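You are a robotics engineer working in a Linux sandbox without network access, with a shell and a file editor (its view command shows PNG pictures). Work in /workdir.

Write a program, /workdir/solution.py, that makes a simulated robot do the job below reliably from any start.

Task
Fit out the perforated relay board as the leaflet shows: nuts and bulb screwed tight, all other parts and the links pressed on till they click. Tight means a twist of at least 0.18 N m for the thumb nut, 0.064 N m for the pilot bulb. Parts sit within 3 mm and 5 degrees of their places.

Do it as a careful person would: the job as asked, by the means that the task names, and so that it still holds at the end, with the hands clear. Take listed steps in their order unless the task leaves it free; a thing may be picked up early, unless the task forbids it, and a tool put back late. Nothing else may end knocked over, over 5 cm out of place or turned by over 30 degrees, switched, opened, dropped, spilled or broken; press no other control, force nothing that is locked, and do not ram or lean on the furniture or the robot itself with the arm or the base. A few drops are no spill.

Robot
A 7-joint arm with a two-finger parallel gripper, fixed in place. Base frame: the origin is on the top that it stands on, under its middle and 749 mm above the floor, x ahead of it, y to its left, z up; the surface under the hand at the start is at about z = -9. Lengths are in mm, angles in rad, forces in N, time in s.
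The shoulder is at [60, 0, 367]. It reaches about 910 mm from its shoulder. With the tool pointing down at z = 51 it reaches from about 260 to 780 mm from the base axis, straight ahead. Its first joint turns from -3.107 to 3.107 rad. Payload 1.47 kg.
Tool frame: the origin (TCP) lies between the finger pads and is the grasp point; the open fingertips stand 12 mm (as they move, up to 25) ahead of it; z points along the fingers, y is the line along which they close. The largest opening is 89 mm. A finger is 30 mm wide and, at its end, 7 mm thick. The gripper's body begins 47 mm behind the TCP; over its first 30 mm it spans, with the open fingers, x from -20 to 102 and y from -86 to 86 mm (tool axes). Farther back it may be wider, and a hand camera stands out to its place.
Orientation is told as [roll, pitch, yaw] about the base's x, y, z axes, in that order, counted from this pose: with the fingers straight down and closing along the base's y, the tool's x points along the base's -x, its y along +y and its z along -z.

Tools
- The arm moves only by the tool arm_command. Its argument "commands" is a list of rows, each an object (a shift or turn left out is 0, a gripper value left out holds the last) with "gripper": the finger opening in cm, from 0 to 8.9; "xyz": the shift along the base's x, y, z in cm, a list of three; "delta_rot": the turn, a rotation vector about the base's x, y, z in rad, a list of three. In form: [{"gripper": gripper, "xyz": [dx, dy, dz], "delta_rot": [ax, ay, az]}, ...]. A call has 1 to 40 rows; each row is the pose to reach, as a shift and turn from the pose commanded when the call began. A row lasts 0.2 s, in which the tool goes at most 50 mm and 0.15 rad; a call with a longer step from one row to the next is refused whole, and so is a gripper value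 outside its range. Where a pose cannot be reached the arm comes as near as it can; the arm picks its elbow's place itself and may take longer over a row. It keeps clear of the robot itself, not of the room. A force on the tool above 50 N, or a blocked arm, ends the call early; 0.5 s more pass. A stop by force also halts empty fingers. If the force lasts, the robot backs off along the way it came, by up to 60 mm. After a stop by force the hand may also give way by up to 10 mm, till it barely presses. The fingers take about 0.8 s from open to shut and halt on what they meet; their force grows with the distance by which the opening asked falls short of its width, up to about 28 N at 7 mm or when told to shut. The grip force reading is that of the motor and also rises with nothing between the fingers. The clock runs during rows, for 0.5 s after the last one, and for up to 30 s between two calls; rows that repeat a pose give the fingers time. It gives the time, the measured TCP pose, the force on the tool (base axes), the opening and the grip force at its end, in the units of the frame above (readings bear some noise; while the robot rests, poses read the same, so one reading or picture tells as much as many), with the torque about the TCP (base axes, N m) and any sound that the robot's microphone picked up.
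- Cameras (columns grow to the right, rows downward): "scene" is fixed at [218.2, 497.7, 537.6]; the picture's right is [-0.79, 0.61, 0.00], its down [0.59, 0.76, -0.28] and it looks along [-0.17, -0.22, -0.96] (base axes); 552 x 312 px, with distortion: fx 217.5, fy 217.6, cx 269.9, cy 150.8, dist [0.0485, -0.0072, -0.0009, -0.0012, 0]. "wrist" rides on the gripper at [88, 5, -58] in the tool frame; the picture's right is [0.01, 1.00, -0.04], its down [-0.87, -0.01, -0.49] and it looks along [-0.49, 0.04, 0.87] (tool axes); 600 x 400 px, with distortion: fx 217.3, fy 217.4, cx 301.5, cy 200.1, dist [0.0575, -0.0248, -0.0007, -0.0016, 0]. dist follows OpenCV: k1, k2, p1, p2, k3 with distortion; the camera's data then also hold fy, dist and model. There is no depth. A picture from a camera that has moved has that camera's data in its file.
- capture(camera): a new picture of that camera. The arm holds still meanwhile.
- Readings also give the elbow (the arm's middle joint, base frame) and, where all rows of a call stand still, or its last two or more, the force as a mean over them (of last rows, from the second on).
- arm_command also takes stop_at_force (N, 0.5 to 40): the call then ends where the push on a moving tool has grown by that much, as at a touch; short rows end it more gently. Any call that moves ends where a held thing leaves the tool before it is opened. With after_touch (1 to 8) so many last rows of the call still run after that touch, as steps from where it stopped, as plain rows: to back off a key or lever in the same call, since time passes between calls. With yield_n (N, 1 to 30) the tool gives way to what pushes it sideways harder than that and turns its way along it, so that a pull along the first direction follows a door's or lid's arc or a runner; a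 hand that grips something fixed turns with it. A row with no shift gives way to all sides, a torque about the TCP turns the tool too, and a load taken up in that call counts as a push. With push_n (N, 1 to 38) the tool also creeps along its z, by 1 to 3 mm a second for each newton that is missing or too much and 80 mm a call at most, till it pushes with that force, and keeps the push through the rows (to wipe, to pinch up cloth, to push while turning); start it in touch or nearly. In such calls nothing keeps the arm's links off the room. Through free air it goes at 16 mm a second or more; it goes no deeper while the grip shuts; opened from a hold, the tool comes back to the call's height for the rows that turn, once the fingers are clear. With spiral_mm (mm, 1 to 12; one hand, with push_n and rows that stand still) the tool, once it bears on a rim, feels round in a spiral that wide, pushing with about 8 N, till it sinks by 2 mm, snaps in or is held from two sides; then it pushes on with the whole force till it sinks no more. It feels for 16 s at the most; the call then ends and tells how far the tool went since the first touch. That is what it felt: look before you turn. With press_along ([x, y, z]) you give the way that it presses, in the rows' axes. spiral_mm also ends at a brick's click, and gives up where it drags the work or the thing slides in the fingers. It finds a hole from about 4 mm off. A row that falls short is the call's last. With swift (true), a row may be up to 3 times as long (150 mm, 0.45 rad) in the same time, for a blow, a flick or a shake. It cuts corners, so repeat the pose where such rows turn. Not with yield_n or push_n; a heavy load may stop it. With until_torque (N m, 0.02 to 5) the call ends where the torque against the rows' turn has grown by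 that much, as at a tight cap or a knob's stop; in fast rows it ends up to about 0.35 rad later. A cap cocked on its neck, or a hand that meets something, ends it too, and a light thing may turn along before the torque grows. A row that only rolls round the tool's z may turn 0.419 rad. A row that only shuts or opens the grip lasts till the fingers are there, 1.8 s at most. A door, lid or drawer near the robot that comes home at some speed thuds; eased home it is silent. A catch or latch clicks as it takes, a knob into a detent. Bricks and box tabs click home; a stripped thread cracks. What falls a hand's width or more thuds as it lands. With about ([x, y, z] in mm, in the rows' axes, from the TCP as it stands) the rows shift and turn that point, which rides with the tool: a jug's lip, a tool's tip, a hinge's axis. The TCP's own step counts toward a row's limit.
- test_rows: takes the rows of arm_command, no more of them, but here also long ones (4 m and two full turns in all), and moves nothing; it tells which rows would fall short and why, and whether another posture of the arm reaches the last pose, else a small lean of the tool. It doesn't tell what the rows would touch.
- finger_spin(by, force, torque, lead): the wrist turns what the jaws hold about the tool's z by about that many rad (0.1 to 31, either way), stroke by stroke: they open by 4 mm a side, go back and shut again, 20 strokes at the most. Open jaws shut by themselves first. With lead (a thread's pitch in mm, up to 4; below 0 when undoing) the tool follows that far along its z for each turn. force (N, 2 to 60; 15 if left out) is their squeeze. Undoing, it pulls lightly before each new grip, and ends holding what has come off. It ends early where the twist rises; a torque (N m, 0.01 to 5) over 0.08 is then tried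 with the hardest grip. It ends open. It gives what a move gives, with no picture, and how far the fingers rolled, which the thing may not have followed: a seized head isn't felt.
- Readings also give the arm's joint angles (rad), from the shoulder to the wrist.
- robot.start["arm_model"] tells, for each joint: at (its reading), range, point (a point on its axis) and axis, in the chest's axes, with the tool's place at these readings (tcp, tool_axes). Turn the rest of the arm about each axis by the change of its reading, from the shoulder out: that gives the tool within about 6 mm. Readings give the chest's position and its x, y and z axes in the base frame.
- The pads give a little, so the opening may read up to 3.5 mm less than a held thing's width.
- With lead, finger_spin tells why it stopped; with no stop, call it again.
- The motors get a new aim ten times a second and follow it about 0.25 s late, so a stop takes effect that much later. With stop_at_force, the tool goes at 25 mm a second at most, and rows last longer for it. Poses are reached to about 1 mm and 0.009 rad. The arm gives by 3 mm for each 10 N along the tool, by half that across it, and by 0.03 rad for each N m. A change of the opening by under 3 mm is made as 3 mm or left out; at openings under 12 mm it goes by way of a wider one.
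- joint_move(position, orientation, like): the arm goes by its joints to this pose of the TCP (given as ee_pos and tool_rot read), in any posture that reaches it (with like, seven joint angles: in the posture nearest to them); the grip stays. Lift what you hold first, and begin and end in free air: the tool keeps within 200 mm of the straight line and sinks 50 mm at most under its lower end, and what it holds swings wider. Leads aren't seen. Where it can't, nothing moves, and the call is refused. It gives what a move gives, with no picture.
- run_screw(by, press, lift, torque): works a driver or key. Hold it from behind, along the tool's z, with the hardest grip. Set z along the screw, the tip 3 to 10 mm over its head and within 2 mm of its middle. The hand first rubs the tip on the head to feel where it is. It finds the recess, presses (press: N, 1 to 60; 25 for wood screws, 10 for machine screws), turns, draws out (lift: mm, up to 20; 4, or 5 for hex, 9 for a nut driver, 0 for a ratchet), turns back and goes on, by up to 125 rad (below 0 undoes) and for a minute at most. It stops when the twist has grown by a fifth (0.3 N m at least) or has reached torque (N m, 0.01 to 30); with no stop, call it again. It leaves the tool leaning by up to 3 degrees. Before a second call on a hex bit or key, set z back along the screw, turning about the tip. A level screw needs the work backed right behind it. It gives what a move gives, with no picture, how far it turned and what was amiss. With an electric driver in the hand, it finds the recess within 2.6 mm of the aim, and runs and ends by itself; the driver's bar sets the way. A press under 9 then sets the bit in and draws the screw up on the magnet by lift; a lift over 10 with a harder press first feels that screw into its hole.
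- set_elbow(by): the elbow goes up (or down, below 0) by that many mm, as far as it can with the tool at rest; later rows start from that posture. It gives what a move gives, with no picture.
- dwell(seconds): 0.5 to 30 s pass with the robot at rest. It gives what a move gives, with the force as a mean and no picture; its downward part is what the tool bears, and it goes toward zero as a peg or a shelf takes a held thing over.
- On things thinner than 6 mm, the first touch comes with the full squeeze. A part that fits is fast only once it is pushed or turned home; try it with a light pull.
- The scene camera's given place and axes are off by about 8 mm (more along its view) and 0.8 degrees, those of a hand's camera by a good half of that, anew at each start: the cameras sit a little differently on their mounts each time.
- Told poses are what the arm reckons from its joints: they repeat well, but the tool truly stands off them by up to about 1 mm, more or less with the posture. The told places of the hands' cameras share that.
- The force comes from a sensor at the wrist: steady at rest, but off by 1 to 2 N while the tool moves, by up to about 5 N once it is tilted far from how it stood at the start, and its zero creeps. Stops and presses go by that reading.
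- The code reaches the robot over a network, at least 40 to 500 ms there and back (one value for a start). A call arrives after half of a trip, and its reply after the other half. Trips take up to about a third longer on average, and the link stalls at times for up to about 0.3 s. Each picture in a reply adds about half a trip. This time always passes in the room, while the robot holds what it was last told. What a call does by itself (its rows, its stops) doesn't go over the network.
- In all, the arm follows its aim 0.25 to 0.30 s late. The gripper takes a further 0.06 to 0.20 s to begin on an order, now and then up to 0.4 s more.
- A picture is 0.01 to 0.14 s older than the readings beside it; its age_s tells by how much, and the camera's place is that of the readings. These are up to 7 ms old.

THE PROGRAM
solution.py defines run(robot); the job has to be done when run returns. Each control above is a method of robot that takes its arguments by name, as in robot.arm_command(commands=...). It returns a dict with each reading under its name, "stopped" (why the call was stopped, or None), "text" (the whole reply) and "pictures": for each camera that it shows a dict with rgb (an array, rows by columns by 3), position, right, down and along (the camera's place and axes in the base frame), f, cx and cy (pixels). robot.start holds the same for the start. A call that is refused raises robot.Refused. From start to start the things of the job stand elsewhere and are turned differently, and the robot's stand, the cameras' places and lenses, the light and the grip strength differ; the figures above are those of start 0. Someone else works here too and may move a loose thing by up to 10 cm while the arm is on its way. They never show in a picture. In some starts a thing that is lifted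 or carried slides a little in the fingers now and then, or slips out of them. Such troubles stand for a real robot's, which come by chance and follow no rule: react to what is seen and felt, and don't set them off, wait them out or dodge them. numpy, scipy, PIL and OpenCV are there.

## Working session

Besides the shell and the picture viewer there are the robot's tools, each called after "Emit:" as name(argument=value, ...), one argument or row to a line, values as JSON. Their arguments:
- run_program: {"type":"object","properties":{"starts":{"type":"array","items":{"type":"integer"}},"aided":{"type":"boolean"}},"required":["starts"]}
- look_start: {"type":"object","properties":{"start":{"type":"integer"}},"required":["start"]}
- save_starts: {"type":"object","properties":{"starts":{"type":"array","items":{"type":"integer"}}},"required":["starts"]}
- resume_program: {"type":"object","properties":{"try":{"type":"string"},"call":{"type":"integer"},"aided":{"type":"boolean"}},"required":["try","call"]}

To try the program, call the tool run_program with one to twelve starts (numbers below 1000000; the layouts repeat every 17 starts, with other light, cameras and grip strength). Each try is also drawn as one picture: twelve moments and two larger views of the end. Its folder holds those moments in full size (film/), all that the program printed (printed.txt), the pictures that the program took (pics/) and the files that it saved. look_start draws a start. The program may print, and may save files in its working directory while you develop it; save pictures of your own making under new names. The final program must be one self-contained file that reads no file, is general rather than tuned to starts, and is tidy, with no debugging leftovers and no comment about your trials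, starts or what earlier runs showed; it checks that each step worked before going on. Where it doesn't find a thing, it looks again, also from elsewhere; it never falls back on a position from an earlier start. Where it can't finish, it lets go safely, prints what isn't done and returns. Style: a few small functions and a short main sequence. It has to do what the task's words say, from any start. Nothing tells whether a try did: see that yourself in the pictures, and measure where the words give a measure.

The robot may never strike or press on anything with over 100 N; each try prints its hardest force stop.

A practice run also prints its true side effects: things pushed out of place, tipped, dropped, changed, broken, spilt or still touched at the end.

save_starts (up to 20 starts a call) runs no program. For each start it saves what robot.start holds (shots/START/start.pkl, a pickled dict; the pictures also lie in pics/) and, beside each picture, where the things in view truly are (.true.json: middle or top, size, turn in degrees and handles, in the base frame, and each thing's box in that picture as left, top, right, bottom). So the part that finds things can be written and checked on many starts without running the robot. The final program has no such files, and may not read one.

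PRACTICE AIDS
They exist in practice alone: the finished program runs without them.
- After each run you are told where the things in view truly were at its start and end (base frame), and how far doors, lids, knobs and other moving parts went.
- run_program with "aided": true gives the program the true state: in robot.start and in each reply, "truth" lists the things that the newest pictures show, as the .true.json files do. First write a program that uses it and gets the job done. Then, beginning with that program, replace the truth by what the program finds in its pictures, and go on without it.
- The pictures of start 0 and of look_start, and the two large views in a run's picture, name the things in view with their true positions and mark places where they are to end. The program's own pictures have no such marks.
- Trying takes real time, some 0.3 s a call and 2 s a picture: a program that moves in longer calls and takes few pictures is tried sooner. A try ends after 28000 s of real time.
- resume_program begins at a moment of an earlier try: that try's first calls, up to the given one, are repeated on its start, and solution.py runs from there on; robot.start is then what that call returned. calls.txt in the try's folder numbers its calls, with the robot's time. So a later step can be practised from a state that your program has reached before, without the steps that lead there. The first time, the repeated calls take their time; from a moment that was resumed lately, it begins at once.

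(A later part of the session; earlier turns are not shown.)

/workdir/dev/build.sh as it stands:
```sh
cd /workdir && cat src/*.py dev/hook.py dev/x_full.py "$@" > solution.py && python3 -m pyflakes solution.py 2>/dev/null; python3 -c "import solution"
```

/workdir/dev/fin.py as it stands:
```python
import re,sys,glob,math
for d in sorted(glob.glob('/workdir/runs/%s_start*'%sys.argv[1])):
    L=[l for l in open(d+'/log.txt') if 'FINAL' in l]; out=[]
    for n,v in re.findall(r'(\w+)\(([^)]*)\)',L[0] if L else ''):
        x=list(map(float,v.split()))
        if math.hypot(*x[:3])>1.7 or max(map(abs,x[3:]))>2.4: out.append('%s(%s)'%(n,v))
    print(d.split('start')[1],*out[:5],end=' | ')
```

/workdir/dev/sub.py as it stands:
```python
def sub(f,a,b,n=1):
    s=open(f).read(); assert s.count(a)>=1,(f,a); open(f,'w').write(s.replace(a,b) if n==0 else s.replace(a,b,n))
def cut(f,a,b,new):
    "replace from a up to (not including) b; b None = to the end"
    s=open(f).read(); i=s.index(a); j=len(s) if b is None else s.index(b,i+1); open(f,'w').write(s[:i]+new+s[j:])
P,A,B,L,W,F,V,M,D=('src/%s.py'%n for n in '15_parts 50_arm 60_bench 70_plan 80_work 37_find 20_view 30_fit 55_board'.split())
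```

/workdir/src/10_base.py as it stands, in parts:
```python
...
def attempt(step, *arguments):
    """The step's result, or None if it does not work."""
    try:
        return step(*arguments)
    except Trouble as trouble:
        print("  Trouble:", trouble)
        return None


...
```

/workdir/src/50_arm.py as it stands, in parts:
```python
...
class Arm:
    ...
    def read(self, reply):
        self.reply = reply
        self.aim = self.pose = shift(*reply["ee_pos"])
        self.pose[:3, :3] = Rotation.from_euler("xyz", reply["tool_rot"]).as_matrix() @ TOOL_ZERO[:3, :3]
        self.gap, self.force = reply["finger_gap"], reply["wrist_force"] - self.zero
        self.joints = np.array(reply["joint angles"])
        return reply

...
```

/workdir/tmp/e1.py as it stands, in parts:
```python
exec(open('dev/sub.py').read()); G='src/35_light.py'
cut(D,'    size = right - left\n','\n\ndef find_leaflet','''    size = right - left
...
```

```bash
cd /workdir && cat src/60_bench.py
```

```text
# ---------------------------------------------------------------- the bench: where things are, and moving among them

SURVEY = [(-400, 1, (-170, -50, 70, 180)), (-220, -1, (160, 70, -50, -170)), (0, -1, (-150, -30, 100)),
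          (220, 1, (-170, -50, 70, 160)), (400, -1, (180, 70, -50, -170))]  # each: x, the camera's side, and the ys
TABLE, SLOT = (570, 310), 38  # how far the table is searched along the board's x and y; the spacing of the links' rack
FLAT, RACKED, ASKEW = ((4, 4, rise, lean, lean, .15) for rise, lean in ((.3, .002), (1, .03), (4, .2)))  # doubts of a pose
STILL = (2, 2, .1, .001, .001, .01)
ASIDE = sorted([(0, 0, z) for z in range(0, 150, 15)]  # where else to look from, the nearest first
               + [apply(turn(z=k * PI / 4), (r, 0, z)) for r, k, z in product(range(20, 200, 20), range(8), range(0, 150, 30))],
               key=lambda step: norm(step[:2]) + step[2])


class Bench:
    """Knows the board and the parts, looks at them and moves the hand among them."""

    def __init__(self, arm, board, size, tint):
        self.arm, self.size, self.tint = arm, size, tint
        self.board, *self.parts = kit(size)
        self.board.pose, self.table = board, board @ shift(z=-BOARD[2])
        self.hold, self.board.done, self.leaflet = None, True, (leaflet(-280, 225, 185), self.table)

    def things(self, *left_out):
        """The solids and pose of all that stands on the table, without the racks."""
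        known = [part for part in (self.board, *self.parts) if part.pose is not None and part not in left_out]
        return [self.leaflet, *((part.solids, part.pose) for part in known)]

    def racks(self):
        return [([box("wood", *part.rack[:2], np.array([0, part.rack[2]]) - part.rack[3])], part.rack_pose)
                for part in self.parts if part.rack_pose is not None]

    def obstacles(self, *left_out):
        table, mast = box("wood", 900, 900, (-99, 0)), peg("black", 45, 0, 1000, *MAST)
        return [([table], self.table), ([mast], np.eye(4)), STAND_ROOM, *self.things(*left_out), *self.racks()]

    def go(self, pose, gap=None):
        """Takes the empty hand to the pose; on a long way it keeps above all loose parts, wherever they may be."""
        far = norm((pose - self.arm.pose)[:2, 3]) > 120
        tallest = max((part.corners[:, 2].max() for part in self.parts if not (part.mounted or part.rack[3])), default=0)
        self.arm.travel(pose, self.table[2, 3] + far * tallest, self.obstacles(), gap)

    def carry(self, pose):
        arm, load = self.arm, self.hold.points()
        arm.creep(from_under(arm.aim, load))
        arm.travel(from_under(pose, load), self.table[2, 3], self.obstacles(self.hold.part), load=load)
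        arm.creep(pose)

    def look(self):
        view = self.arm.look()
        read_hues(view, self.board.pose, self.size, self.tint)
        return view

    def look_at(self, point, spin, distance, back, lean=0.0):
        """Looks at a point from the nearest free pose to the one that is that far above it and back from it."""
        points, things = hand_points(self.arm.gap, 0, 12), self.obstacles()
        for step in ASIDE:
            pose = upright(within(within(point) + step)) @ turn(y=lean) @ turn(z=-spin) @ shift(-back, 0, -distance)
            if clearance(apply(pose, points), things, 20) >= 20 and self.arm.reaches(pose):
                self.go(pose)
                return self.look()
        raise Trouble("there is no place to look from")

    def look_down(self, point, side=1):
        lean = np.clip((norm(point[:2] - SHOULDER) - 290) / 300, 0, 0.35)
        return self.look_at(np.r_[point[:2], self.table[2, 3] + 150], 0.8 * side, 0, 65, lean)

    def close_ups(self, part, rise=0):
        """Views of the part from three sides."""
        length, top = max(abs(part.corners[:, 0]).max() - 40, 0), apply(part.pose, part.corners)[:, 2].max() + rise
        return some(self.look_at, [(np.r_[apply(part.pose, part.middle + [k * length, 0, 0])[:2], top], 1.8 * k, 45, 45 - 30 * abs(k))
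                                   for k in np.array([-1, 0, 1]) * np.copysign(1, self.arm.joints[6])])

    def sights(self, views, things):
        """Each view with the depth of what may hide a part in it."""
        return [(view, np.minimum(view.fingers, depth_of(view, [STAND, *things]))) for view in views]

    def refine(self, part, pose, views, *doubts):
        """How well a loose part fits the views, and its pose. Each doubt but the first counts only if it fits clearly better."""
        views = sorted(views, key=lambda view: norm((view.pose - pose)[:2, 3]))[:5]
        sights, best = self.sights(views, self.things(part) + self.racks()), (-np.inf, pose)
        for doubt in doubts:
            middle = shift(*apply(pose, part.middle))
            quality, fitted = match(sights, moved(part.solids, inv(middle) @ pose), middle, doubt)
            pose = fitted @ inv(middle) @ pose
            best = (quality, pose) if quality > best[0] + 0.05 else best
        return best[0] * np.clip(colouring(sights, part.solids, best[1]) / 0.55, 0.14, 1), best[1]

    def settle(self, part, pose, views):
        """Notes the pose of a part that stands as it was laid out; tells how well it fits the views."""
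        quality, part.pose = self.refine(part, pose, views, RACKED if part.rack[3] else FLAT)
        part.rack_pose = part.pose if part.rack[3] else None
        return quality

    def refine_seated(self, part):
        """Notes how a mounted part is shifted on the board or leans on its host; tells how far its top is off."""
        top = np.array([0, 0, part.spots[0][2][2]])
        quality, pose = match(self.sights(self.close_ups(part), self.things(part)), part.solids, part.pose,
                              [2, 2, 2, .04, .04, 1e-4 if part.folds == ROUND else .05])
        if quality < 0.2:
            return np.full(3, np.inf)
        pose = inv(part.goal) @ pose
        x, y, z = apply(pose, top) - top
        part.pose = part.goal @ (shift(x, y) if part.host is self.board else turn(-y / top[2], x / top[2])) @ turn(z=heading(pose))
        return np.array([x, y, z])

    def overview(self):
        return some(self.look_down, [(apply(self.table, (x, y, 0)), side) for x, side, ys in SURVEY for y in ys])

    def find_group(self, parts, views):
        """Finds one part, or several that stand in a row in any order."""
        sights, found = self.sights(views, self.things(*parts)), []
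        slots = [shift(x=(k - (len(parts) - 1) / 2) * SLOT * self.size) for k in range(len(parts))]
        for order in permutations(slots):
            row = [solid for part, slot in zip(parts, order) for solid in moved(part.solids, slot)]
            score, pose = next(search(sights, row, shift(z=parts[0].rack[3]), 2 * PI / parts[0].folds, self.table, TABLE))
            found.append((score, pose @ np.array(order)))
        for part, pose in zip(parts, best_of(found)[1]):
            self.settle(part, pose, views)

    def survey(self):
        """Looks over the whole table and finds the parts: large ones first, and last the row of links."""
        views, links = self.overview(), [part for part in self.parts if part.name.endswith("link")]
        self.leaflet = find_leaflet([(view, view.fingers) for view in views], self.table)
        for part in sorted(self.parts, key=lambda part: round(ConvexHull(part.corners).volume))[::-1]:
            if part not in links:
                self.find_group([part], views)
        self.find_group(links, views)
        bulb, carrier = self.parts[-2:]
        bulb.pose = bulb.rack_pose = shift(*bulb.pose[:3, 3]) @ turn(z=heading(carrier.pose))

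    def ground_under(self, part):
        return shift(*apply(part.pose, part.middle)[:2], self.table[2, 3])

    def confirm(self, part):
        """Looks closely at a part; tells whether it still stands as it was laid out."""
        views, score, pose = self.close_ups(part), 1, part.pose
        if not part.rack[3]:
            score, pose = next(search(self.sights(views, self.things(part, self.board)), part.solids, part.rests[0], 2 * PI,
                                      self.ground_under(part), (16, 16)))
        return score > 0.3 and self.settle(part, pose, views) > 0.27

    def guesses(self, part, views, ground, reach, bases, count):
        """Scores and poses, best first, for a part that has strayed: that many for each way in which it can lie."""
        rail, bases = self.parts[0], [base for base in (self.board, *bases) if base is not part]
        fixtures = self.racks() + ([(rail.solids, rail.pose)] if rail.done else [])
        for sight, thing in product(self.sights(views, self.things()), fixtures):
            count_as_ground(*sight, thing)
        sights, tops = self.sights(views, self.things(part, *bases)), [(base.solids, base.pose) for base in bases] + self.racks()
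        found = [islice(search(sights, part.solids, rest, 2 * PI, ground, reach, tops), count) for rest in part.rests]
        return sorted(chain(*found), key=lambda guess: -guess[0])

    def examine(self, part, bases):
        """Looks closely at where a strayed part may be; gives the best fit, trusted less for each try in vain there."""
        heights = [np.ptp(apply(pose, part.corners)[:, 2]) for pose in (part.pose, *part.rests)]
        views = self.close_ups(part, max(max(heights) - heights[0] - 12, 0))
        guesses = [pose for _, pose in self.guesses(part, views, self.ground_under(part), (25, 25), bases, 1)]
        known = [pose for pose in (part.pose, part.rack_pose, part.goal @ shift(z=3))
                 if pose is not None and norm((pose - part.pose)[:2, 3]) < 40]
        fits = [self.refine(part, pose, views, FLAT, ASKEW) for pose in guesses + known]
        for guess, k in product(guesses[:2], (3, 6, 9, 1, 11, 2, 4, 5, 7, 8, 10)):
            if best_of(fits)[0] < 0.35:
                middle = shift(*apply(guess, part.middle))
                fits.append(self.refine(part, middle @ turn(z=k * PI / 6) @ inv(middle) @ guess, views, ASKEW, ASKEW))
        quality, pose = best_of((quality + 0.03 * (tilt(pose) < 0.3), pose) for quality, pose in fits)
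        return quality * 0.85 ** sum(norm((pose - tried)[:3, 3]) < 10 for tried in part.tries), pose

    def seek(self, part, views, ground, reach, bases):
        """The fits at the likeliest places that the views show on the table and the bases, new places before old ones."""
        def promise(guess):
            return guess[0] * 0.8 ** sum(norm(apply(guess[1], part.middle) - point) < 18 for point in part.visits)

        places = []
        for _, pose in sorted(self.guesses(part, views, ground, reach, bases, 3), key=promise, reverse=True):
            if all(norm(apply(pose, part.middle) - apply(place, part.middle)) > 25 for place in places):
                places.append(pose)
        for part.pose in places[:3]:
            part.visits += (apply(part.pose, part.middle),)
            yield self.examine(part, bases)

    def hunt(self, part):
        """Fits for a strayed part: near its last place, right there, on top of other parts, and all over the table."""
        last, ground, rail = part.pose, self.ground_under(part), self.parts[0]
        views = some(self.look_down, [(apply(ground @ turn(z=k * PI / 2), (70, 0, 0)), (-1) ** k) for k in range(4)])
        if rail.done:
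            along = shift(*rail.rack_pose[:3, 3]) @ turn(z=heading(self.table) + PI / 2) @ shift(z=-rail.rack[3])
            rail.rack_pose = find_strip(self.sights(views, self.things()), along, 11) @ shift(z=rail.rack[3])
        yield from self.seek(part, views, ground, (170, 170), (rail, part.host))
        part.pose = last
        yield self.examine(part, (rail, part.host))
        yield from self.seek(part, views, ground, (170, 170), self.parts)
        yield from self.seek(part, self.overview(), self.table, TABLE, (rail, part.host))

    def locate(self, part):
        """Measures the part, and hunts for it if it has strayed; tells whether it is found."""
        part.strayed = part.strayed or not self.confirm(part)
        if not part.strayed:
            return True
        best = unfound = 0.28, part.pose
        for found in self.hunt(part):
            best = best_of([best, found])
            if best[0] > 0.46:
                break
        part.pose = best[1]
        return best is not unfound

    def free_spot(self, part):
        """A point just over the table with room round it, well within reach of a leaning hand."""
        things = self.things(part) + self.racks()
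        spots = apply(self.table, grid(range(-440, 441, 30), range(-250, 141, 30), [8]).reshape(-1, 3))
        return max((spot for spot in spots if azimuth(spot) < 1.4),
                   key=lambda spot: clearance(spot[None], things, 75) + 0.3 * clearance(spot + [(0, 0, 35)], things, 120, 4)
                   - 0.3 * abs(norm(spot[:2] - SHOULDER) - 430) - 0.03 * norm(spot - part.pose[:3, 3]))

    def stopovers(self, part):
        """Choices of poses in which to set a part down, in its rack or on a free spot; the most upright first."""
        spot = self.free_spot(part)
        places = [shift(*spot) @ turn(z=azimuth(spot) + k * PI / 4) for k in (1, 3, 5, 7)]
        rests = part.rests[0], turn(y=0.3) @ part.rests[0], *part.rests[1:]
        choices = [[pose for place in places for pose in part.alike(place @ rest)]
                   for rest in rests if tilt(rest) < tilt(part.pose) + 0.25]
        return choices if part.rack_pose is None else [part.alike(part.rack_pose), *choices]

    def shows(self, view, part):
        """Whether the view shows the part where it was thought to be, or cannot tell."""
        quality, pose = self.refine(part, part.pose, [view], STILL)
        return quality == 0 or quality > 0.1 and norm((pose - part.pose)[:3, 3]) < 3.5

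    def waiting(self, part):
        """The parts after this one that stand loose on the table."""
        return [other for other in self.parts[self.parts.index(part) + 1:] if not (other.rack[3] or other.mounted)]

    def check_around(self, part):
        """Makes sure of the later parts that stand near this one or near its way to the board."""
        others, points = self.waiting(part), np.linspace(part.goal[:3, 3], part.pose[:3, 3], 4)[1::2]
        for k, point in enumerate(points):
            distances = [norm(points[:, :2] - other.pose[:2, 3]) for other in others]
            near = [other for other, distance in zip(others, distances) if distance.argmin() == k and distance[k] < 170]
            view = self.look_down(point, -np.copysign(1, self.arm.joints[6])) if near else None
            for other in near:
                if not self.shows(view, other):
                    self.locate(other)

    def check_host(self, host):
        """Measures a part that is to take another, unless it is fast on the board and has taken one already."""
        proven = host.host is self.board and any(part.mounted and part.host is host for part in self.parts)
        if host is not self.board and not proven:
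            self.refine_seated(host)
```

```bash
cd /workdir && cat src/70_plan.py
```

```text
# ---------------------------------------------------------------- choosing a grip

@dataclass
class Hold:
    """A way to hold a part, with the tool's poses where it is taken and where it may be put."""
    part: Part
    width: float
    grasp: np.ndarray  # the tool's pose in the part's frame
    take: np.ndarray
    puts: tuple
    slack: float  # how far each finger stands off the part before it is taken
    rough: bool = False  # whether the part may turn as the fingers shut

    def overlap(self, tool):
        """How far the tool must rise from this pose to have the fingers above the part."""
        return apply(tool, self.points())[:, 2].max() - apply(tool, hand_points(self.width))[:, 2].min()

    def points(self):
        """Points of the part's box in the tool's frame."""
        return apply(inv(self.grasp), self.part.bulk)


def strain(tool):
    """How awkward a pose of the tool is for the arm."""
    return 8 * tilt(tool @ DOWN) ** 2 + (wrap(heading(tool) - azimuth(tool[:3, 3])) / 2.4) ** 4


def grasps_of(grips, frame, flips, poses):
    """The ways to use the grips that keep the fingers pointing downward at all the poses: least cost, cost, width and grasp."""
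    for rank, (axis, width, point, depth) in enumerate(grips):
        for flip, pitch in product(flips, np.radians(range(-180, 180, 6))):
            grasp = frame @ shift(*point) @ turn(z=flip + axis + PI / 2) @ DOWN @ turn(y=pitch)
            leans = np.array([min(tilt(pose @ grasp @ DOWN) for pose in choices) for choices in poses])
            ideal = 0 if depth else 13 * np.sign(pitch)  # leaning fingertips press with their corner
            for offset, share in product((0, 4, -4, 8, -8, 11, -11, 13, -13), (1, 0.5, 0)) if leans.max() < 1.25 else ():
                cost = 0.4 * rank + ((offset - ideal) / 10) ** 2 + 0.7 * (1 - share) ** 2
                yield cost + 8 * leans @ leans, cost, width, grasp @ shift(offset, 0, share * depth - fingertip(width))


def stance(arm, tools, width, slacks, things, limit):
    """The cheapest of these tool poses that is free and in reach: its cost, the pose and the fingers' slack."""
    best = limit, None, None
    for tool in sorted(tools, key=strain):
        if strain(tool) >= best[0]:
            break
        if clearance(apply(tool, hand_points(width, min(slacks))), things, 1, 4) < 1:
            continue
        room, slack = best_of((clearance(apply(tool, hand_points(width, slack)), things, min(slack + 1.5, 6), 4), slack)
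                              for slack in slacks)
        cost = strain(tool) + 8 / room - 8 / min(max(slacks) + 1.5, 6)
        cost += sum(3 * np.exp(-norm(np.r_[(tool - miss)[:2, 3] / 30, rotvec(tool @ inv(miss)) / 0.4]) ** 2) for miss in arm.misses)
        if cost < best[0] and arm.reaches(tool):
            best = cost, tool, slack
    return best


def plan(bench, part, grips, *goals, level=None):
    """The best hold that takes the part to each goal, or None. A goal is a choice of poses.

    Rough grips are told in a level frame instead of the part's own.
    """
    best, limit, things, rough = None, 40, bench.obstacles(part), level is not None
    starts, frame = ([part.pose], inv(part.pose) @ level) if rough else (part.alike(part.pose), np.eye(4))
    flips = (0, PI) if len(starts) == 1 else (0,)
    for least, cost, width, grasp in sorted(grasps_of(grips, frame, flips, (starts, *goals)), key=lambda way: way[0]):
        if least >= limit:
            break
        if clearance(hand_points(width + 4) - [0, 0, 4], [(part.solids, inv(grasp))], 1.5) < 1.5:
            continue
        take_cost, take, slack = stance(bench.arm, starts @ grasp, width, (7, 4.5, 2.5), things, limit - cost)
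        cost += take_cost
        put_costs, puts, _ = zip(*(stance(bench.arm, goal @ grasp, width, (RELEASE,), things, limit - cost) for goal in goals))
        if all(tool is not None for tool in (take, *puts)) and cost + sum(put_costs) < limit:
            best, limit = Hold(part, width, grasp, take, puts, slack, rough), cost + sum(put_costs)
    return best


def rough_plan(bench, part):
    """The best hold across the part's outline as it lies, good only for taking it to a free spot, or None."""
    corners = apply(part.pose, part.corners)
    level = shift(*apply(part.pose, part.middle)) @ turn(z=np.radians(cv2.minAreaRect(np.float32(corners[:, :2]))[2]))
    height, grips = level[2, 3] - corners[:, 2].min(), []
    for axis in np.arange(8) * PI / 8:
        way = turn(z=axis)[:3, 0]
        spans = apply(inv(level), corners) @ way
        grips.append((axis, np.ptp(spans), way * (spans.min() + spans.max()) / 2, 0.7 * height))
    grips = sorted((grip for grip in grips if grip[1] < OPEN - 8), key=lambda grip: grip[1])
    goal = shift(*bench.free_spot(part)) @ [shift(z=height) @ turn(z=k * PI / 2) @ inv(level) @ part.pose for k in range(4)]
    return plan(bench, part, grips, goal, level=level)


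def drag_plan(bench, part):
    """The best way to draw the part toward open ground with the fingertips on its top, or None."""
    def hindrance(way):
        points = [bulk + share * (way + (bulk - middle) * [0.8, 0.8, 0]) for share in (0.25, 0.5, 1)]
        return np.minimum(height_of(things, np.array(points)), 30).sum()

    middle, bulk, things = apply(part.pose, part.middle), apply(part.pose, part.bulk), bench.obstacles(part)
    top = height_of([(part.solids, part.pose)], middle + grid(range(-12, 13, 2), range(-12, 13, 2), [0])).max()
    spots = [(k * PI / 8, 0, (0, 0, top), 0) for k in range(8)]
    ways = sorted((apply(turn(z=k * PI / 12), (40, 0, 0)) for k in range(24)), key=hindrance)
    goal = [shift(*way) @ part.pose for way in ways[len(part.tries) - 1:][:3]]
    return plan(bench, part, spots, goal, level=shift(*middle))
```

```bash
cd /workdir && python3 - <<'E'
exec(open('dev/sub.py').read())
sub('src/10_base.py','''    """The step's result, or None if it does not work."""
    try:
        return step(*arguments)
    except Trouble as trouble:''','''    """The step's result, or None if it does not work or one of its fits has no solution."""
    try:
        return step(*arguments)
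    except (Trouble, ValueError, cv2.error) as trouble:''')
E
export OMP_NUM_THREADS=1 OPENBLAS_NUM_THREADS=1; bash dev/build.sh && cp -r src old/src_031; cat tmp/smoke.sh; cat dev/hook.py | head -60; df -h /workdir | tail -1
```

```text
export OMP_NUM_THREADS=1 OPENBLAS_NUM_THREADS=1; cd /workdir; echo ${@:-17 18 20 24 26 27 28 30 31 32 33 9} | xargs -n1 -P2 sh -c 'python3 tmp/t12.py $0 2>&1 | grep -v "^\[\]" | cut -c1-160 | tail -8'

# ---- dev hooks
import pickle as _pk, time as _tm, os as _os
np.set_printoptions(precision=2, suppress=True, linewidth=220)
_T0 = _tm.time(); TRUTH = {}; _N = [0]
_call = Arm.call
def _note(r):
    for t in r.get("truth") or []:
        n = t["name"]
        if n == "thumb nut":
            old = [k for k in TRUTH if k.startswith(n)]
            near = [k for k in old if norm(np.subtract(TRUTH[k]["centre"], t["centre"])) < 15]
            n = near[0] if near else n + " %d" % len(old)
        TRUTH[n] = t
_SKIP = ("time_s", "ee_pos", "tool_rot", "wrist_force", "ft_torque", "finger_gap", "finger_force", "joint angles", "elbow", "chest position", "chest axes", "joints allow a turn about the tool's z of")
def _logged(self, control, **a):
    try:
        r = _call(self, control, **a)
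    except Exception as e:
        dbg("REFUSED", control, e); raise
    _N[0] += 1
    extra = [l for l in r["text"].split("\n") if l.split(":")[0] not in _SKIP]
    b = " ".join("%s=%s" % (k, v if isinstance(v, (str, bool)) else np.round(v, 2)) if k != "commands" else "n%d %s %s g%s" % (len(v), np.round(np.array(v[-1].get("xyz", 0)) * 10, 1), np.round(v[-1].get("delta_rot", 0), 2), np.round(v[-1].get("gripper", -1), 2)) for k, v in a.items())
    with open("log.txt", "a") as f:
        if "ee_pos" in r:
            print(_N[0], "%.0f" % (_tm.time() - _T0), r["time_s"], control[:7], " ".join(b.split()), "->", *(str(x).replace(",", "") for x in (r["ee_pos"], r["tool_rot"], "F", r["wrist_force"], r["ft_torque"], "g", r["finger_gap"], r["finger_force"], "J", np.round(r["joint angles"], 1).tolist())), "|", r["stopped"] or "", "|", " ; ".join(extra), file=f)
        else:
            print(_N[0], control, " ; ".join(extra)[:300] if control != "capture" else "", file=f)
    if control == "capture" and a["camera"] == "wrist":
        p = dict(r["pictures"]["wrist"]); p["rgb"] = cv2.imencode(".png", p["rgb"])[1]
        _pk.dump(dict(picture=p, tool=self.pose, gap=self.gap, mount=self.mount, truth=r.get("truth")), open("v%04d.pkl" % _N[0], "wb"))
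        _note(r)
    return r
Arm.call = _logged
def dbg(*a):
    with open("log.txt", "a") as f:
        print("   #", *a, file=f)
/dev/vda        252G   12G   70G  15% /
```

Emit:
run_program(
  starts=[1006,1010,1011,1012,1013,1014,1015,1016,1020,1023],
  aided=true,
)

```text
start 1006: the program ran to its end; ended at 2231 s after 1087 calls; force stops 0; side effects: none; picture: runs/031_start1006/film.png
truly, at the start (base frame, mm): mounting rail middle [330.0, 91.0, 7.0], turned 36.0 degrees; thumb nut middle [273.0, -41.0, 1.0], turned -22.0 degrees; thumb nut middle [310.0, -85.0, 1.0], turned -73.0 degrees; grey overload relay middle [221.0, 589.0, 34.0], turned -66.0 degrees; red dial cover middle [129.0, 688.0, -3.0], turned -31.0 degrees; blue terminal link middle [-23.0, 524.0, 19.0], turned -60.0 degrees; red terminal link middle [15.0, 459.0, 19.0], turned -60.0 degrees; blue overload relay middle [221.0, 487.0, 34.0], turned -43.0 degrees; white dial cover middle [24.0, 520.0, -3.0], turned -53.0 degrees; yellow terminal link middle [-4.0, 492.0, 19.0], turned -60.0 degrees; green terminal link middle [34.0, 427.0, 19.0], turned -60.0 degrees; grey terminal block middle [364.0, 47.0, 14.0], turned -42.0 degrees; blue terminal block middle [435.0, -79.0, 14.0], turned 124.0 degrees; green terminal block middle [414.0, -34.0, 14.0], turned 94.0 degrees; safety breaker middle [128.0, 419.0, 9.0], turned -66.0 degrees; surface switch middle [70.0, 478.0, 3.0], turned -72.0 degrees
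truly, at the end (base frame, mm): mounting rail middle [269.0, 282.0, 14.0], turned -60.0 degrees; thumb nut middle [336.0, 166.0, 18.0], turned -5.0 degrees; thumb nut middle [202.0, 397.0, 18.0], turned 22.0 degrees; grey overload relay middle [235.0, 357.0, 51.0], turned -61.0 degrees; red terminal link middle [203.0, 349.0, 59.0], turned -60.0 degrees; blue overload relay middle [269.0, 297.0, 51.0], turned -61.0 degrees; white dial cover middle [266.0, 311.0, 94.0], turned -68.0 degrees; yellow terminal link middle [258.0, 291.0, 98.0], turned -61.0 degrees; green terminal link middle [245.0, 275.0, 60.0], turned -60.0 degrees; grey terminal block middle [289.0, 247.0, 31.0], turned 120.0 degrees; blue terminal block middle [304.0, 221.0, 31.0], turned 120.0 degrees; green terminal block middle [319.0, 196.0, 31.0], turned 120.0 degrees; safety breaker middle [149.0, 264.0, 25.0], turned -60.0 degrees; surface switch middle [187.0, 199.0, 19.0], turned -60.0 degrees; fuse base middle [113.0, 326.0, 18.0], turned -60.0 degrees; fuse carrier middle [113.0, 326.0, 32.0], turned -60.0 degrees
All parts are fitted.

start 1010: the program ran to its end; ended at 2522 s after 1142 calls; force stops 0; side effects: none; picture: runs/031_start1010/film.png
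truly, at the start (base frame, mm): mounting rail middle [142.0, -378.0, 14.0], turned -39.0 degrees; thumb nut middle [-1.0, -411.0, 4.0], turned -148.0 degrees; grey overload relay middle [491.0, -34.0, 38.0], turned 48.0 degrees; red dial cover middle [552.0, 31.0, 1.0], turned -101.0 degrees; blue terminal link middle [417.0, 135.0, 23.0], turned -129.0 degrees; red terminal link middle [369.0, 75.0, 23.0], turned -129.0 degrees; blue overload relay middle [463.0, -105.0, 38.0], turned 51.0 degrees; white dial cover middle [521.0, 143.0, 1.0], turned -174.0 degrees; yellow terminal link middle [393.0, 105.0, 23.0], turned -129.0 degrees; green terminal link middle [346.0, 46.0, 23.0], turned -129.0 degrees; grey terminal block middle [93.0, -402.0, 18.0], turned -148.0 degrees; blue terminal block middle [65.0, -453.0, 18.0], turned -105.0 degrees; green terminal block middle [-85.0, -463.0, 18.0], turned -110.0 degrees; safety breaker middle [408.0, 22.0, 13.0], turned -105.0 degrees; surface switch middle [348.0, -15.0, 6.0], turned -120.0 degrees; fuse base middle [473.0, 75.0, 6.0], turned -131.0 degrees
truly, at the end (base frame, mm): mounting rail middle [296.0, -226.0, 18.0], turned -129.0 degrees; thumb nut middle [213.0, -332.0, 22.0], turned 120.0 degrees; thumb nut middle [381.0, -121.0, 22.0], turned -146.0 degrees; grey overload relay middle [355.0, -166.0, 55.0], turned -129.0 degrees; red dial cover middle [366.0, -158.0, 98.0], turned -144.0 degrees; blue terminal link middle [345.0, -158.0, 103.0], turned -129.0 degrees; red terminal link middle [335.0, -140.0, 64.0], turned -129.0 degrees; blue overload relay middle [311.0, -221.0, 55.0], turned -128.0 degrees; white dial cover middle [322.0, -213.0, 98.0], turned 129.0 degrees; yellow terminal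 link middle [301.0, -213.0, 103.0], turned -128.0 degrees; green terminal link middle [281.0, -207.0, 64.0], turned -128.0 degrees; grey terminal block middle [271.0, -258.0, 35.0], turned -129.0 degrees; blue terminal block middle [253.0, -281.0, 35.0], turned -128.0 degrees; green terminal block middle [234.0, -304.0, 35.0], turned -128.0 degrees; safety breaker middle [237.0, -120.0, 29.0], turned -128.0 degrees; surface switch middle [189.0, -179.0, 22.0], turned -129.0 degrees
All parts are fitted.

start 1011: the program ran to its end; ended at 2924 s after 1387 calls; force stops 0; side effects: none; picture: runs/031_start1011/film.png
truly, at the start (base frame, mm): mounting rail middle [407.0, -326.0, 11.0], turned 25.0 degrees; thumb nut middle [286.0, -467.0, 2.0], turned -58.0 degrees; grey overload relay middle [398.0, 207.0, 36.0], turned 118.0 degrees; red dial cover middle [214.0, 250.0, -2.0], turned -69.0 degrees; blue terminal link middle [186.0, 217.0, 20.0], turned -76.0 degrees; red terminal link middle [205.0, 143.0, 20.0], turned -76.0 degrees; blue overload relay middle [420.0, 136.0, 36.0], turned 103.0 degrees; white dial cover middle [500.0, 268.0, -2.0], turned -76.0 degrees; yellow terminal link middle [196.0, 180.0, 20.0], turned -76.0 degrees; green terminal link middle [215.0, 105.0, 20.0], turned -76.0 degrees; grey terminal block middle [464.0, -364.0, 15.0], turned -81.0 degrees; blue terminal block middle [437.0, -439.0, 15.0], turned 94.0 degrees; green terminal block middle [393.0, -404.0, 15.0], turned 94.0 degrees; safety breaker middle [308.0, 118.0, 10.0], turned -68.0 degrees; surface switch middle [305.0, 243.0, 4.0], turned -103.0 degrees; fuse base middle [256.0, 314.0, 3.0], turned -58.0 degrees
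truly, at the end (base frame, mm): mounting rail middle [403.0, -97.0, 16.0], turned -76.0 degrees; thumb nut middle [437.0, -229.0, 19.0], turned 64.0 degrees; thumb nut middle [370.0, 36.0, 19.0], turned 147.0 degrees; grey overload relay middle [390.0, -13.0, 53.0], turned -76.0 degrees; red dial cover middle [390.0, 1.0, 96.0], turned 121.0 degrees; blue terminal link middle [377.0, -16.0, 101.0], turned -74.0 degrees; red terminal link middle [356.0, -13.0, 62.0], turned -76.0 degrees; blue overload relay middle [407.0, -81.0, 53.0], turned -76.0 degrees; white dial cover middle [408.0, -68.0, 96.0], turned -89.0 degrees; yellow terminal link middle [395.0, -85.0, 101.0], turned -76.0 degrees; green terminal link middle [378.0, -97.0, 62.0], turned -76.0 degrees; grey terminal block middle [413.0, -136.0, 32.0], turned -75.0 degrees; blue terminal block middle [421.0, -166.0, 32.0], turned 104.0 degrees; green terminal block middle [428.0, -195.0, 32.0], turned 105.0 degrees; safety breaker middle [280.0, -80.0, 27.0], turned -76.0 degrees; surface switch middle [299.0, -154.0, 20.0], turned -75.0 degrees
All parts are fitted.

start 1012: the program ran to its end; ended at 2481 s after 1116 calls; force stops 0; side effects: none; picture: runs/031_start1012/film.png
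truly, at the start (base frame, mm): mounting rail middle [307.0, -252.0, 12.0], turned -6.0 degrees; grey overload relay middle [507.0, 282.0, 35.0], turned -99.0 degrees; red dial cover middle [305.0, 382.0, -2.0], turned -84.0 degrees; blue terminal link middle [264.0, 326.0, 20.0], turned -94.0 degrees; red terminal link middle [259.0, 250.0, 20.0], turned -94.0 degrees; blue overload relay middle [459.0, 192.0, 35.0], turned -98.0 degrees; white dial cover middle [368.0, 383.0, -2.0], turned -122.0 degrees; yellow terminal link middle [261.0, 288.0, 20.0], turned -94.0 degrees; green terminal link middle [256.0, 212.0, 20.0], turned -94.0 degrees; grey terminal block middle [271.0, -346.0, 15.0], turned 49.0 degrees; blue terminal block middle [320.0, -299.0, 15.0], turned 94.0 degrees; green terminal block middle [292.0, -438.0, 15.0], turned -40.0 degrees; safety breaker middle [324.0, 189.0, 10.0], turned -88.0 degrees; surface switch middle [314.0, 258.0, 4.0], turned -75.0 degrees; fuse base middle [409.0, 269.0, 3.0], turned -85.0 degrees; fuse carrier middle [372.0, -425.0, 16.0], turned -94.0 degrees
truly, at the end (base frame, mm): mounting rail middle [372.0, -39.0, 16.0], turned -94.0 degrees; thumb nut middle [381.0, 95.0, 19.0], turned -27.0 degrees; thumb nut middle [362.0, -174.0, 19.0], turned -131.0 degrees; grey overload relay middle [385.0, 44.0, 52.0], turned -94.0 degrees; red dial cover middle [390.0, 57.0, 95.0], turned -143.0 degrees; blue terminal link middle [372.0, 45.0, 100.0], turned -94.0 degrees; red terminal link middle [354.0, 54.0, 61.0], turned -94.0 degrees; blue overload relay middle [381.0, -26.0, 52.0], turned -94.0 degrees; white dial cover middle [386.0, -13.0, 95.0], turned 175.0 degrees; yellow terminal link middle [368.0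, -25.0, 100.0], turned -93.0 degrees; green terminal link middle [348.0, -31.0, 61.0], turned -94.0 degrees; grey terminal block middle [369.0, -79.0, 32.0], turned 86.0 degrees; blue terminal block middle [367.0, -109.0, 32.0], turned 86.0 degrees; green terminal block middle [365.0, -138.0, 32.0], turned -94.0 degrees; safety breaker middle [261.0, 14.0, 26.0], turned -95.0 degrees; surface switch middle [256.0, -62.0, 20.0], turned -94.0 degrees
All parts are fitted.

start 1013: the program ran to its end; ended at 2060 s after 1086 calls; force stops 0; side effects: none; picture: runs/031_start1013/film.png
truly, at the start (base frame, mm): mounting rail middle [345.0, -512.0, 17.0], turned 4.0 degrees; thumb nut middle [462.0, 74.0, 7.0], turned -46.0 degrees; thumb nut middle [242.0, -616.0, 7.0], turned -128.0 degrees; grey overload relay middle [452.0, -92.0, 42.0], turned -92.0 degrees; red dial cover middle [107.0, -461.0, 4.0], turned -96.0 degrees; blue terminal link middle [237.0, 52.0, 27.0], turned -89.0 degrees; red terminal link middle [239.0, -28.0, 27.0], turned -89.0 degrees; blue overload relay middle [459.0, 15.0, 42.0], turned -106.0 degrees; white dial cover middle [414.0, 88.0, 4.0], turned -74.0 degrees; yellow terminal link middle [238.0, 12.0, 27.0], turned -89.0 degrees; green terminal link middle [240.0, -68.0, 27.0], turned -89.0 degrees; grey terminal block middle [303.0, -686.0, 21.0], turned -82.0 degrees; blue terminal block middle [376.0, -570.0, 21.0], turned -48.0 degrees; green terminal block middle [297.0, -614.0, 21.0], turned -87.0 degrees; safety breaker middle [337.0, -91.0, 16.0], turned -86.0 degrees; surface switch middle [347.0, 5.0, 9.0], turned -97.0 degrees
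truly, at the end (base frame, mm): mounting rail middle [380.0, -305.0, 22.0], turned -89.0 degrees; thumb nut middle [377.0, -163.0, 26.0], turned 161.0 degrees; thumb nut middle [383.0, -446.0, 26.0], turned 122.0 degrees; grey overload relay middle [386.0, -217.0, 60.0], turned -89.0 degrees; red dial cover middle [390.0, -203.0, 105.0], turned -4.0 degrees; blue overload relay middle [388.0, -291.0, 60.0], turned -89.0 degrees; white dial cover middle [391.0, -277.0, 105.0], turned -86.0 degrees; grey terminal block middle [381.0, -347.0, 39.0], turned -89.0 degrees; blue terminal block middle [381.0, -379.0, 39.0], turned -89.0 degrees; green terminal block middle [382.0, -410.0, 39.0], turned -89.0 degrees; safety breaker middle [260.0, -259.0, 33.0], turned -89.0 degrees; surface switch middle [261.0, -339.0, 26.0], turned -89.0 degrees; fuse base middle [258.0, -184.0, 26.0], turned -89.0 degrees; fuse carrier middle [258.0, -184.0, 41.0], turned -91.0 degrees; batten lampholder middle [263.0, -423.0, 32.0], turned -89.0 degrees; pilot bulb middle [263.0, -423.0, 59.0], turned -165.0 degrees
All parts are fitted.

start 1014: the program ran to its end; ended at 2400 s after 1113 calls; force stops 0; side effects: none; picture: runs/031_start1014/film.png
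truly, at the start (base frame, mm): mounting rail middle [331.0, -513.0, 14.0], turned 1.0 degrees; thumb nut middle [180.0, -566.0, 4.0], turned -84.0 degrees; thumb nut middle [275.0, -673.0, 4.0], turned -79.0 degrees; grey overload relay middle [404.0, -104.0, 38.0], turned -93.0 degrees; red dial cover middle [388.0, 94.0, 1.0], turned -73.0 degrees; blue terminal link middle [212.0, 57.0, 23.0], turned -89.0 degrees; red terminal link middle [214.0, -20.0, 23.0], turned -89.0 degrees; blue overload relay middle [443.0, 28.0, 38.0], turned -115.0 degrees; white dial cover middle [277.0, 141.0, 1.0], turned -78.0 degrees; yellow terminal link middle [213.0, 18.0, 23.0], turned -89.0 degrees; green terminal link middle [215.0, -58.0, 23.0], turned -89.0 degrees; grey terminal block middle [284.0, -569.0, 18.0], turned -117.0 degrees; blue terminal block middle [367.0, -602.0, 18.0], turned -85.0 degrees; green terminal block middle [336.0, -719.0, 18.0], turned -84.0 degrees; safety breaker middle [283.0, -90.0, 13.0], turned -100.0 degrees; surface switch middle [305.0, -15.0, 6.0], turned -145.0 degrees
truly, at the end (base frame, mm): mounting rail middle [353.0, -298.0, 18.0], turned -88.0 degrees; thumb nut middle [356.0, -433.0, 22.0], turned -131.0 degrees; grey overload relay middle [358.0, -213.0, 55.0], turned -89.0 degrees; red dial cover middle [362.0, -200.0, 98.0], turned -85.0 degrees; blue overload relay middle [360.0, -284.0, 55.0], turned -88.0 degrees; white dial cover middle [363.0, -270.0, 98.0], turned -159.0 degrees; grey terminal block middle [354.0, -338.0, 35.0], turned -88.0 degrees; blue terminal block middle [354.0, -368.0, 35.0], turned -88.0 degrees; green terminal block middle [355.0, -398.0, 35.0], turned -88.0 degrees; safety breaker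 middle [237.0, -254.0, 29.0], turned -89.0 degrees; surface switch middle [239.0, -330.0, 23.0], turned -89.0 degrees; fuse base middle [236.0, -182.0, 22.0], turned 91.0 degrees; fuse carrier middle [236.0, -182.0, 36.0], turned -89.0 degrees; batten lampholder middle [241.0, -410.0, 28.0], turned -89.0 degrees; pilot bulb middle [241.0, -410.0, 54.0], turned -163.0 degrees; relay board leaflet middle [561.0, -244.0, 122.0], turned -89.0 degrees
All parts are fitted.

start 1015: the program ran to its end; ended at 2015 s after 1086 calls; force stops 0; side effects: none; picture: runs/031_start1015/film.png
truly, at the start (base frame, mm): mounting rail middle [227.0, -287.0, 15.0], turned -30.0 degrees; thumb nut middle [61.0, -267.0, 6.0], turned -139.0 degrees; thumb nut middle [93.0, -331.0, 6.0], turned -115.0 degrees; grey overload relay middle [490.0, 60.0, 38.0], turned -126.0 degrees; red dial cover middle [591.0, 221.0, 2.0], turned -147.0 degrees; blue terminal link middle [423.0, 258.0, 23.0], turned -120.0 degrees; red terminal link middle [386.0, 194.0, 23.0], turned -120.0 degrees; blue overload relay middle [578.0, 144.0, 38.0], turned -137.0 degrees; white dial cover middle [663.0, 155.0, 2.0], turned -84.0 degrees; yellow terminal link middle [405.0, 226.0, 23.0], turned -120.0 degrees; green terminal link middle [367.0, 162.0, 23.0], turned -120.0 degrees; grey terminal block middle [194.0, -325.0, 19.0], turned -146.0 degrees; blue terminal block middle [138.0, -357.0, 19.0], turned -91.0 degrees; safety breaker middle [459.0, 201.0, 14.0], turned 142.0 degrees; surface switch middle [292.0, -419.0, 8.0], turned 147.0 degrees; fuse base middle [494.0, 277.0, 7.0], turned -132.0 degrees
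truly, at the end (base frame, mm): mounting rail middle [357.0, -115.0, 19.0], turned -120.0 degrees; thumb nut middle [291.0, -228.0, 23.0], turned -116.0 degrees; thumb nut middle [423.0, -1.0, 23.0], turned -42.0 degrees; grey overload relay middle [405.0, -49.0, 55.0], turned -120.0 degrees; red dial cover middle [415.0, -40.0, 96.0], turned 166.0 degrees; blue terminal link middle [394.0, -43.0, 101.0], turned -120.0 degrees; red terminal link middle [382.0, -27.0, 63.0], turned -121.0 degrees; blue overload relay middle [370.0, -107.0, 55.0], turned -120.0 degrees; white dial cover middle [380.0, -98.0, 97.0], turned -129.0 degrees; yellow terminal link middle [359.0, -101.0, 101.0], turned -119.0 degrees; green terminal link middle [340.0, -99.0, 63.0], turned -119.0 degrees; grey terminal block middle [337.0, -149.0, 35.0], turned 61.0 degrees; blue terminal block middle [323.0, -174.0, 35.0], turned -120.0 degrees; green terminal block middle [308.0, -199.0, 35.0], turned -120.0 degrees; safety breaker middle [284.0, -20.0, 30.0], turned -120.0 degrees; surface switch middle [247.0, -84.0, 23.0], turned -120.0 degrees
All parts are fitted.

start 1016: the program ran to its end; ended at 2378 s after 1067 calls; force stops 0; side effects: none; picture: runs/031_start1016/film.png
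truly, at the start (base frame, mm): mounting rail middle [269.0, -365.0, 12.0], turned -11.0 degrees; thumb nut middle [34.0, -247.0, 2.0], turned -95.0 degrees; thumb nut middle [95.0, -386.0, 2.0], turned -101.0 degrees; grey overload relay middle [423.0, 73.0, 37.0], turned -108.0 degrees; red dial cover middle [329.0, 290.0, -1.0], turned -100.0 degrees; blue terminal link middle [273.0, 217.0, 21.0], turned -101.0 degrees; red terminal link middle [258.0, 141.0, 21.0], turned -101.0 degrees; blue overload relay middle [476.0, 130.0, 37.0], turned -108.0 degrees; white dial cover middle [443.0, 187.0, -1.0], turned -138.0 degrees; yellow terminal link middle [265.0, 179.0, 21.0], turned -101.0 degrees; green terminal link middle [251.0, 103.0, 21.0], turned -101.0 degrees; grey terminal block middle [237.0, -417.0, 16.0], turned -106.0 degrees; blue terminal block middle [278.0, -483.0, 16.0], turned -100.0 degrees; green terminal block middle [196.0, -543.0, 16.0], turned -121.0 degrees; safety breaker middle [312.0, 61.0, 11.0], turned -82.0 degrees; surface switch middle [348.0, 116.0, 5.0], turned -96.0 degrees
truly, at the end (base frame, mm): mounting rail middle [337.0, -159.0, 16.0], turned -101.0 degrees; thumb nut middle [311.0, -294.0, 20.0], turned 55.0 degrees; grey overload relay middle [361.0, -77.0, 54.0], turned -101.0 degrees; red dial cover middle [367.0, -64.0, 98.0], turned -160.0 degrees; blue terminal link middle [348.0, -74.0, 103.0], turned -100.0 degrees; blue overload relay middle [347.0, -147.0, 54.0], turned -101.0 degrees; white dial cover middle [354.0, -134.0, 98.0], turned -173.0 degrees; yellow terminal link middle [334.0, -145.0, 102.0], turned -101.0 degrees; green terminal link middle [314.0, -149.0, 63.0], turned -101.0 degrees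; grey terminal block middle [329.0, -199.0, 33.0], turned -101.0 degrees; blue terminal block middle [324.0, -229.0, 33.0], turned -100.0 degrees; green terminal block middle [318.0, -259.0, 33.0], turned -100.0 degrees; safety breaker middle [231.0, -92.0, 27.0], turned -101.0 degrees; surface switch middle [217.0, -168.0, 21.0], turned -101.0 degrees; fuse base middle [245.0, -20.0, 20.0], turned 80.0 degrees; fuse carrier middle [245.0, -19.0, 35.0], turned 82.0 degrees
All parts are fitted.

start 1020: the program ran to its end; ended at 2560 s after 1091 calls; force stops 0; side effects: none; picture: runs/031_start1020/film.png
truly, at the start (base frame, mm): mounting rail middle [355.0, 71.0, 10.0], turned 31.0 degrees; thumb nut middle [321.0, -64.0, 1.0], turned -89.0 degrees; grey overload relay middle [151.0, 584.0, 35.0], turned 131.0 degrees; red dial cover middle [259.0, 592.0, -3.0], turned -76.0 degrees; blue terminal link middle [-32.0, 508.0, 19.0], turned -59.0 degrees; red terminal link middle [8.0, 440.0, 19.0], turned -59.0 degrees; blue overload relay middle [207.0, 536.0, 35.0], turned 108.0 degrees; white dial cover middle [77.0, 656.0, -3.0], turned -45.0 degrees; yellow terminal link middle [-12.0, 474.0, 19.0], turned -59.0 degrees; grey terminal block middle [353.0, 13.0, 14.0], turned -40.0 degrees; blue terminal block middle [426.0, -127.0, 14.0], turned -46.0 degrees; green terminal block middle [409.0, -53.0, 14.0], turned -56.0 degrees; safety breaker middle [106.0, 432.0, 9.0], turned -50.0 degrees; surface switch middle [67.0, 490.0, 3.0], turned -60.0 degrees; fuse base middle [21.0, 570.0, 2.0], turned -49.0 degrees; fuse carrier middle [487.0, -47.0, 16.0], turned -59.0 degrees
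truly, at the end (base frame, mm): mounting rail middle [268.0, 269.0, 15.0], turned -59.0 degrees; thumb nut middle [196.0, 389.0, 19.0], turned 129.0 degrees; thumb nut middle [340.0, 150.0, 19.0], turned 51.0 degrees; grey overload relay middle [231.0, 348.0, 53.0], turned -60.0 degrees; red dial cover middle [227.0, 362.0, 97.0], turned -161.0 degrees; blue overload relay middle [268.0, 286.0, 53.0], turned -59.0 degrees; white dial cover middle [265.0, 300.0, 97.0], turned -98.0 degrees; yellow terminal link middle [257.0, 279.0, 102.0], turned -60.0 degrees; green terminal link middle [244.0, 262.0, 62.0], turned -59.0 degrees; grey terminal block middle [290.0, 234.0, 32.0], turned 121.0 degrees; blue terminal block middle [306.0, 207.0, 32.0], turned -59.0 degrees; green terminal block middle [322.0, 181.0, 32.0], turned 121.0 degrees; safety breaker middle [143.0, 249.0, 26.0], turned -59.0 degrees; surface switch middle [183.0, 182.0, 19.0], turned -59.0 degrees; fuse base middle [104.0, 313.0, 19.0], turned -59.0 degrees; fuse carrier middle [104.0, 313.0, 33.0], turned -59.0 degrees
All parts are fitted.

start 1023: the program ran to its end; ended at 2382 s after 1224 calls; force stops 0; side effects: none; picture: runs/031_start1023/film.png
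truly, at the start (base frame, mm): mounting rail middle [330.0, 91.0, 7.0], turned 36.0 degrees; thumb nut middle [273.0, -41.0, 1.0], turned -22.0 degrees; thumb nut middle [310.0, -85.0, 1.0], turned -73.0 degrees; grey overload relay middle [221.0, 589.0, 34.0], turned -66.0 degrees; red dial cover middle [129.0, 688.0, -3.0], turned -31.0 degrees; blue terminal link middle [-23.0, 524.0, 19.0], turned -60.0 degrees; red terminal link middle [15.0, 459.0, 19.0], turned -60.0 degrees; blue overload relay middle [221.0, 487.0, 34.0], turned -43.0 degrees; white dial cover middle [24.0, 520.0, -3.0], turned -53.0 degrees; yellow terminal link middle [-4.0, 492.0, 19.0], turned -60.0 degrees; green terminal link middle [34.0, 427.0, 19.0], turned -60.0 degrees; grey terminal block middle [364.0, 47.0, 14.0], turned -42.0 degrees; blue terminal block middle [435.0, -79.0, 14.0], turned 124.0 degrees; green terminal block middle [414.0, -34.0, 14.0], turned 94.0 degrees; safety breaker middle [128.0, 419.0, 9.0], turned -66.0 degrees; surface switch middle [70.0, 478.0, 3.0], turned -72.0 degrees
truly, at the end (base frame, mm): mounting rail middle [269.0, 282.0, 14.0], turned -60.0 degrees; thumb nut middle [202.0, 397.0, 18.0], turned 53.0 degrees; thumb nut middle [336.0, 166.0, 18.0], turned -45.0 degrees; grey overload relay middle [235.0, 358.0, 51.0], turned -61.0 degrees; blue terminal link middle [223.0, 352.0, 98.0], turned -60.0 degrees; red terminal link middle [203.0, 349.0, 59.0], turned -60.0 degrees; blue overload relay middle [269.0, 298.0, 51.0], turned -60.0 degrees; white dial cover middle [266.0, 311.0, 93.0], turned -63.0 degrees; yellow terminal link middle [258.0, 292.0, 98.0], turned -60.0 degrees; green terminal link middle [246.0, 276.0, 60.0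], turned -60.0 degrees; grey terminal block middle [289.0, 248.0, 31.0], turned 120.0 degrees; blue terminal block middle [304.0, 222.0, 31.0], turned 120.0 degrees; green terminal block middle [319.0, 197.0, 31.0], turned 120.0 degrees; safety breaker middle [149.0, 264.0, 25.0], turned -60.0 degrees; surface switch middle [187.0, 199.0, 19.0], turned -60.0 degrees; fuse base middle [113.0, 326.0, 18.0], turned -60.0 degrees
All parts are fitted.
```

```bash
cd /workdir; python3 dev/fin.py 031; for r in runs/031_*; do echo "${r#runs/031_start}: $(grep -hE '# (PRINT|EVENT (thud|crack|left|passed|blocked|out)|NOTFOUND|DRAG|SETDOWN|REFUSED|=====)' $r/log.txt | sed 's/^ *# //; s/ call .*//' | grep -v FINAL | awk '/=====/{p=$0;next}{if(p)printf "[%s] ",substr(p,7);p="";printf "%s; ",substr($0,1,60)}')"; done
```

```text
1006 rai(-0.5 -1.3 -1.2 0.0 0.0) lefnut(0.4 -1.9 -0.3 0.0 0.0) redcov(0.3 -0.3 -1.9 0.0 0.0) redlin(-0.2 -0.8 -2.0 0.0 0.0) grelin(-0.5 -1.3 -1.0 0.0 0.0) | 1010 | 1011 | 1012 | 1013 whicov(1.0 -1.2 -0.9 0.0 0.0) | 1014 | 1015 | 1016 fuscar(-0.9 -0.0 0.4 2.7 3.0) | 1020 | 1023 | 1006: [bulb] EVENT left the tool 984; EVENT left the tool 1005; [fuse carrier] PRINT All parts are fitted.; 
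1010: [rail] EVENT left the tool 95; PRINT it is not in the fingers as it should be; [breaker] EVENT left the tool 837; PRINT it has slipped out of the fingers; [breaker] SETDOWN; [bulb] EVENT left the tool 1060; [fuse carrier] PRINT All parts are fitted.; 
1011: [rail] EVENT left the tool 91; PRINT it has slipped out of the fingers; [red cover] EVENT left the tool 498; PRINT it has slipped out of the fingers; [red cover] SETDOWN; [red cover] SETDOWN; [yellow link] EVENT left the tool 811; PRINT it has slipped out of the fingers; [yellow link] SETDOWN; [yellow link] SETDOWN; [fuse carrier] PRINT All parts are fitted.; 
1012: [grey relay] EVENT left the tool 251; PRINT it has slipped out of the fingers; [blue block] EVENT left the tool 426; PRINT it has slipped out of the fingers; [fuse carrier] PRINT All parts are fitted.; 
1013: [fuse carrier] PRINT All parts are fitted.; 
1014: [lampholder] EVENT left the tool 972; [fuse carrier] PRINT All parts are fitted.; 
1015: [bulb] EVENT left the tool 1006; [fuse carrier] PRINT All parts are fitted.; 
1016: [bulb] EVENT left the tool 975; [fuse carrier] PRINT All parts are fitted.; 
1020: [bulb] EVENT left the tool 992; [fuse carrier] PRINT All parts are fitted.; 
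1023: [blue relay] EVENT left the tool 291; PRINT it has slipped out of the fingers; [blue relay] SETDOWN; [blue relay] SETDOWN; [fuse carrier] PRINT All parts are fitted.; 
```

```bash
cd /workdir && ls -l --time-style=full-iso runs/031_start1006/v0003.pkl runs/031_start1011/log.txt runs/031_start1011/film.png | cut -c25-; cat src/*.py > solution.py && python3 -c "import solution" && wc solution.py && awk 'length>135{print FILENAME": "FNR": "length}' src/*.py; grep -nE "truth|pickle|open\(|dbg|TODO" solution.py; pgrep -fa python | head
```

```text
  361791 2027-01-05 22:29:38.438961358 +0000 runs/031_start1006/v0003.pkl
 1424981 1970-01-01 00:00:00.000000000 +0000 runs/031_start1011/film.png
  280303 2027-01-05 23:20:56.698331298 +0000 runs/031_start1011/log.txt
 1735 11679 89500 solution.py
src/50_arm.py: 276: 138
```

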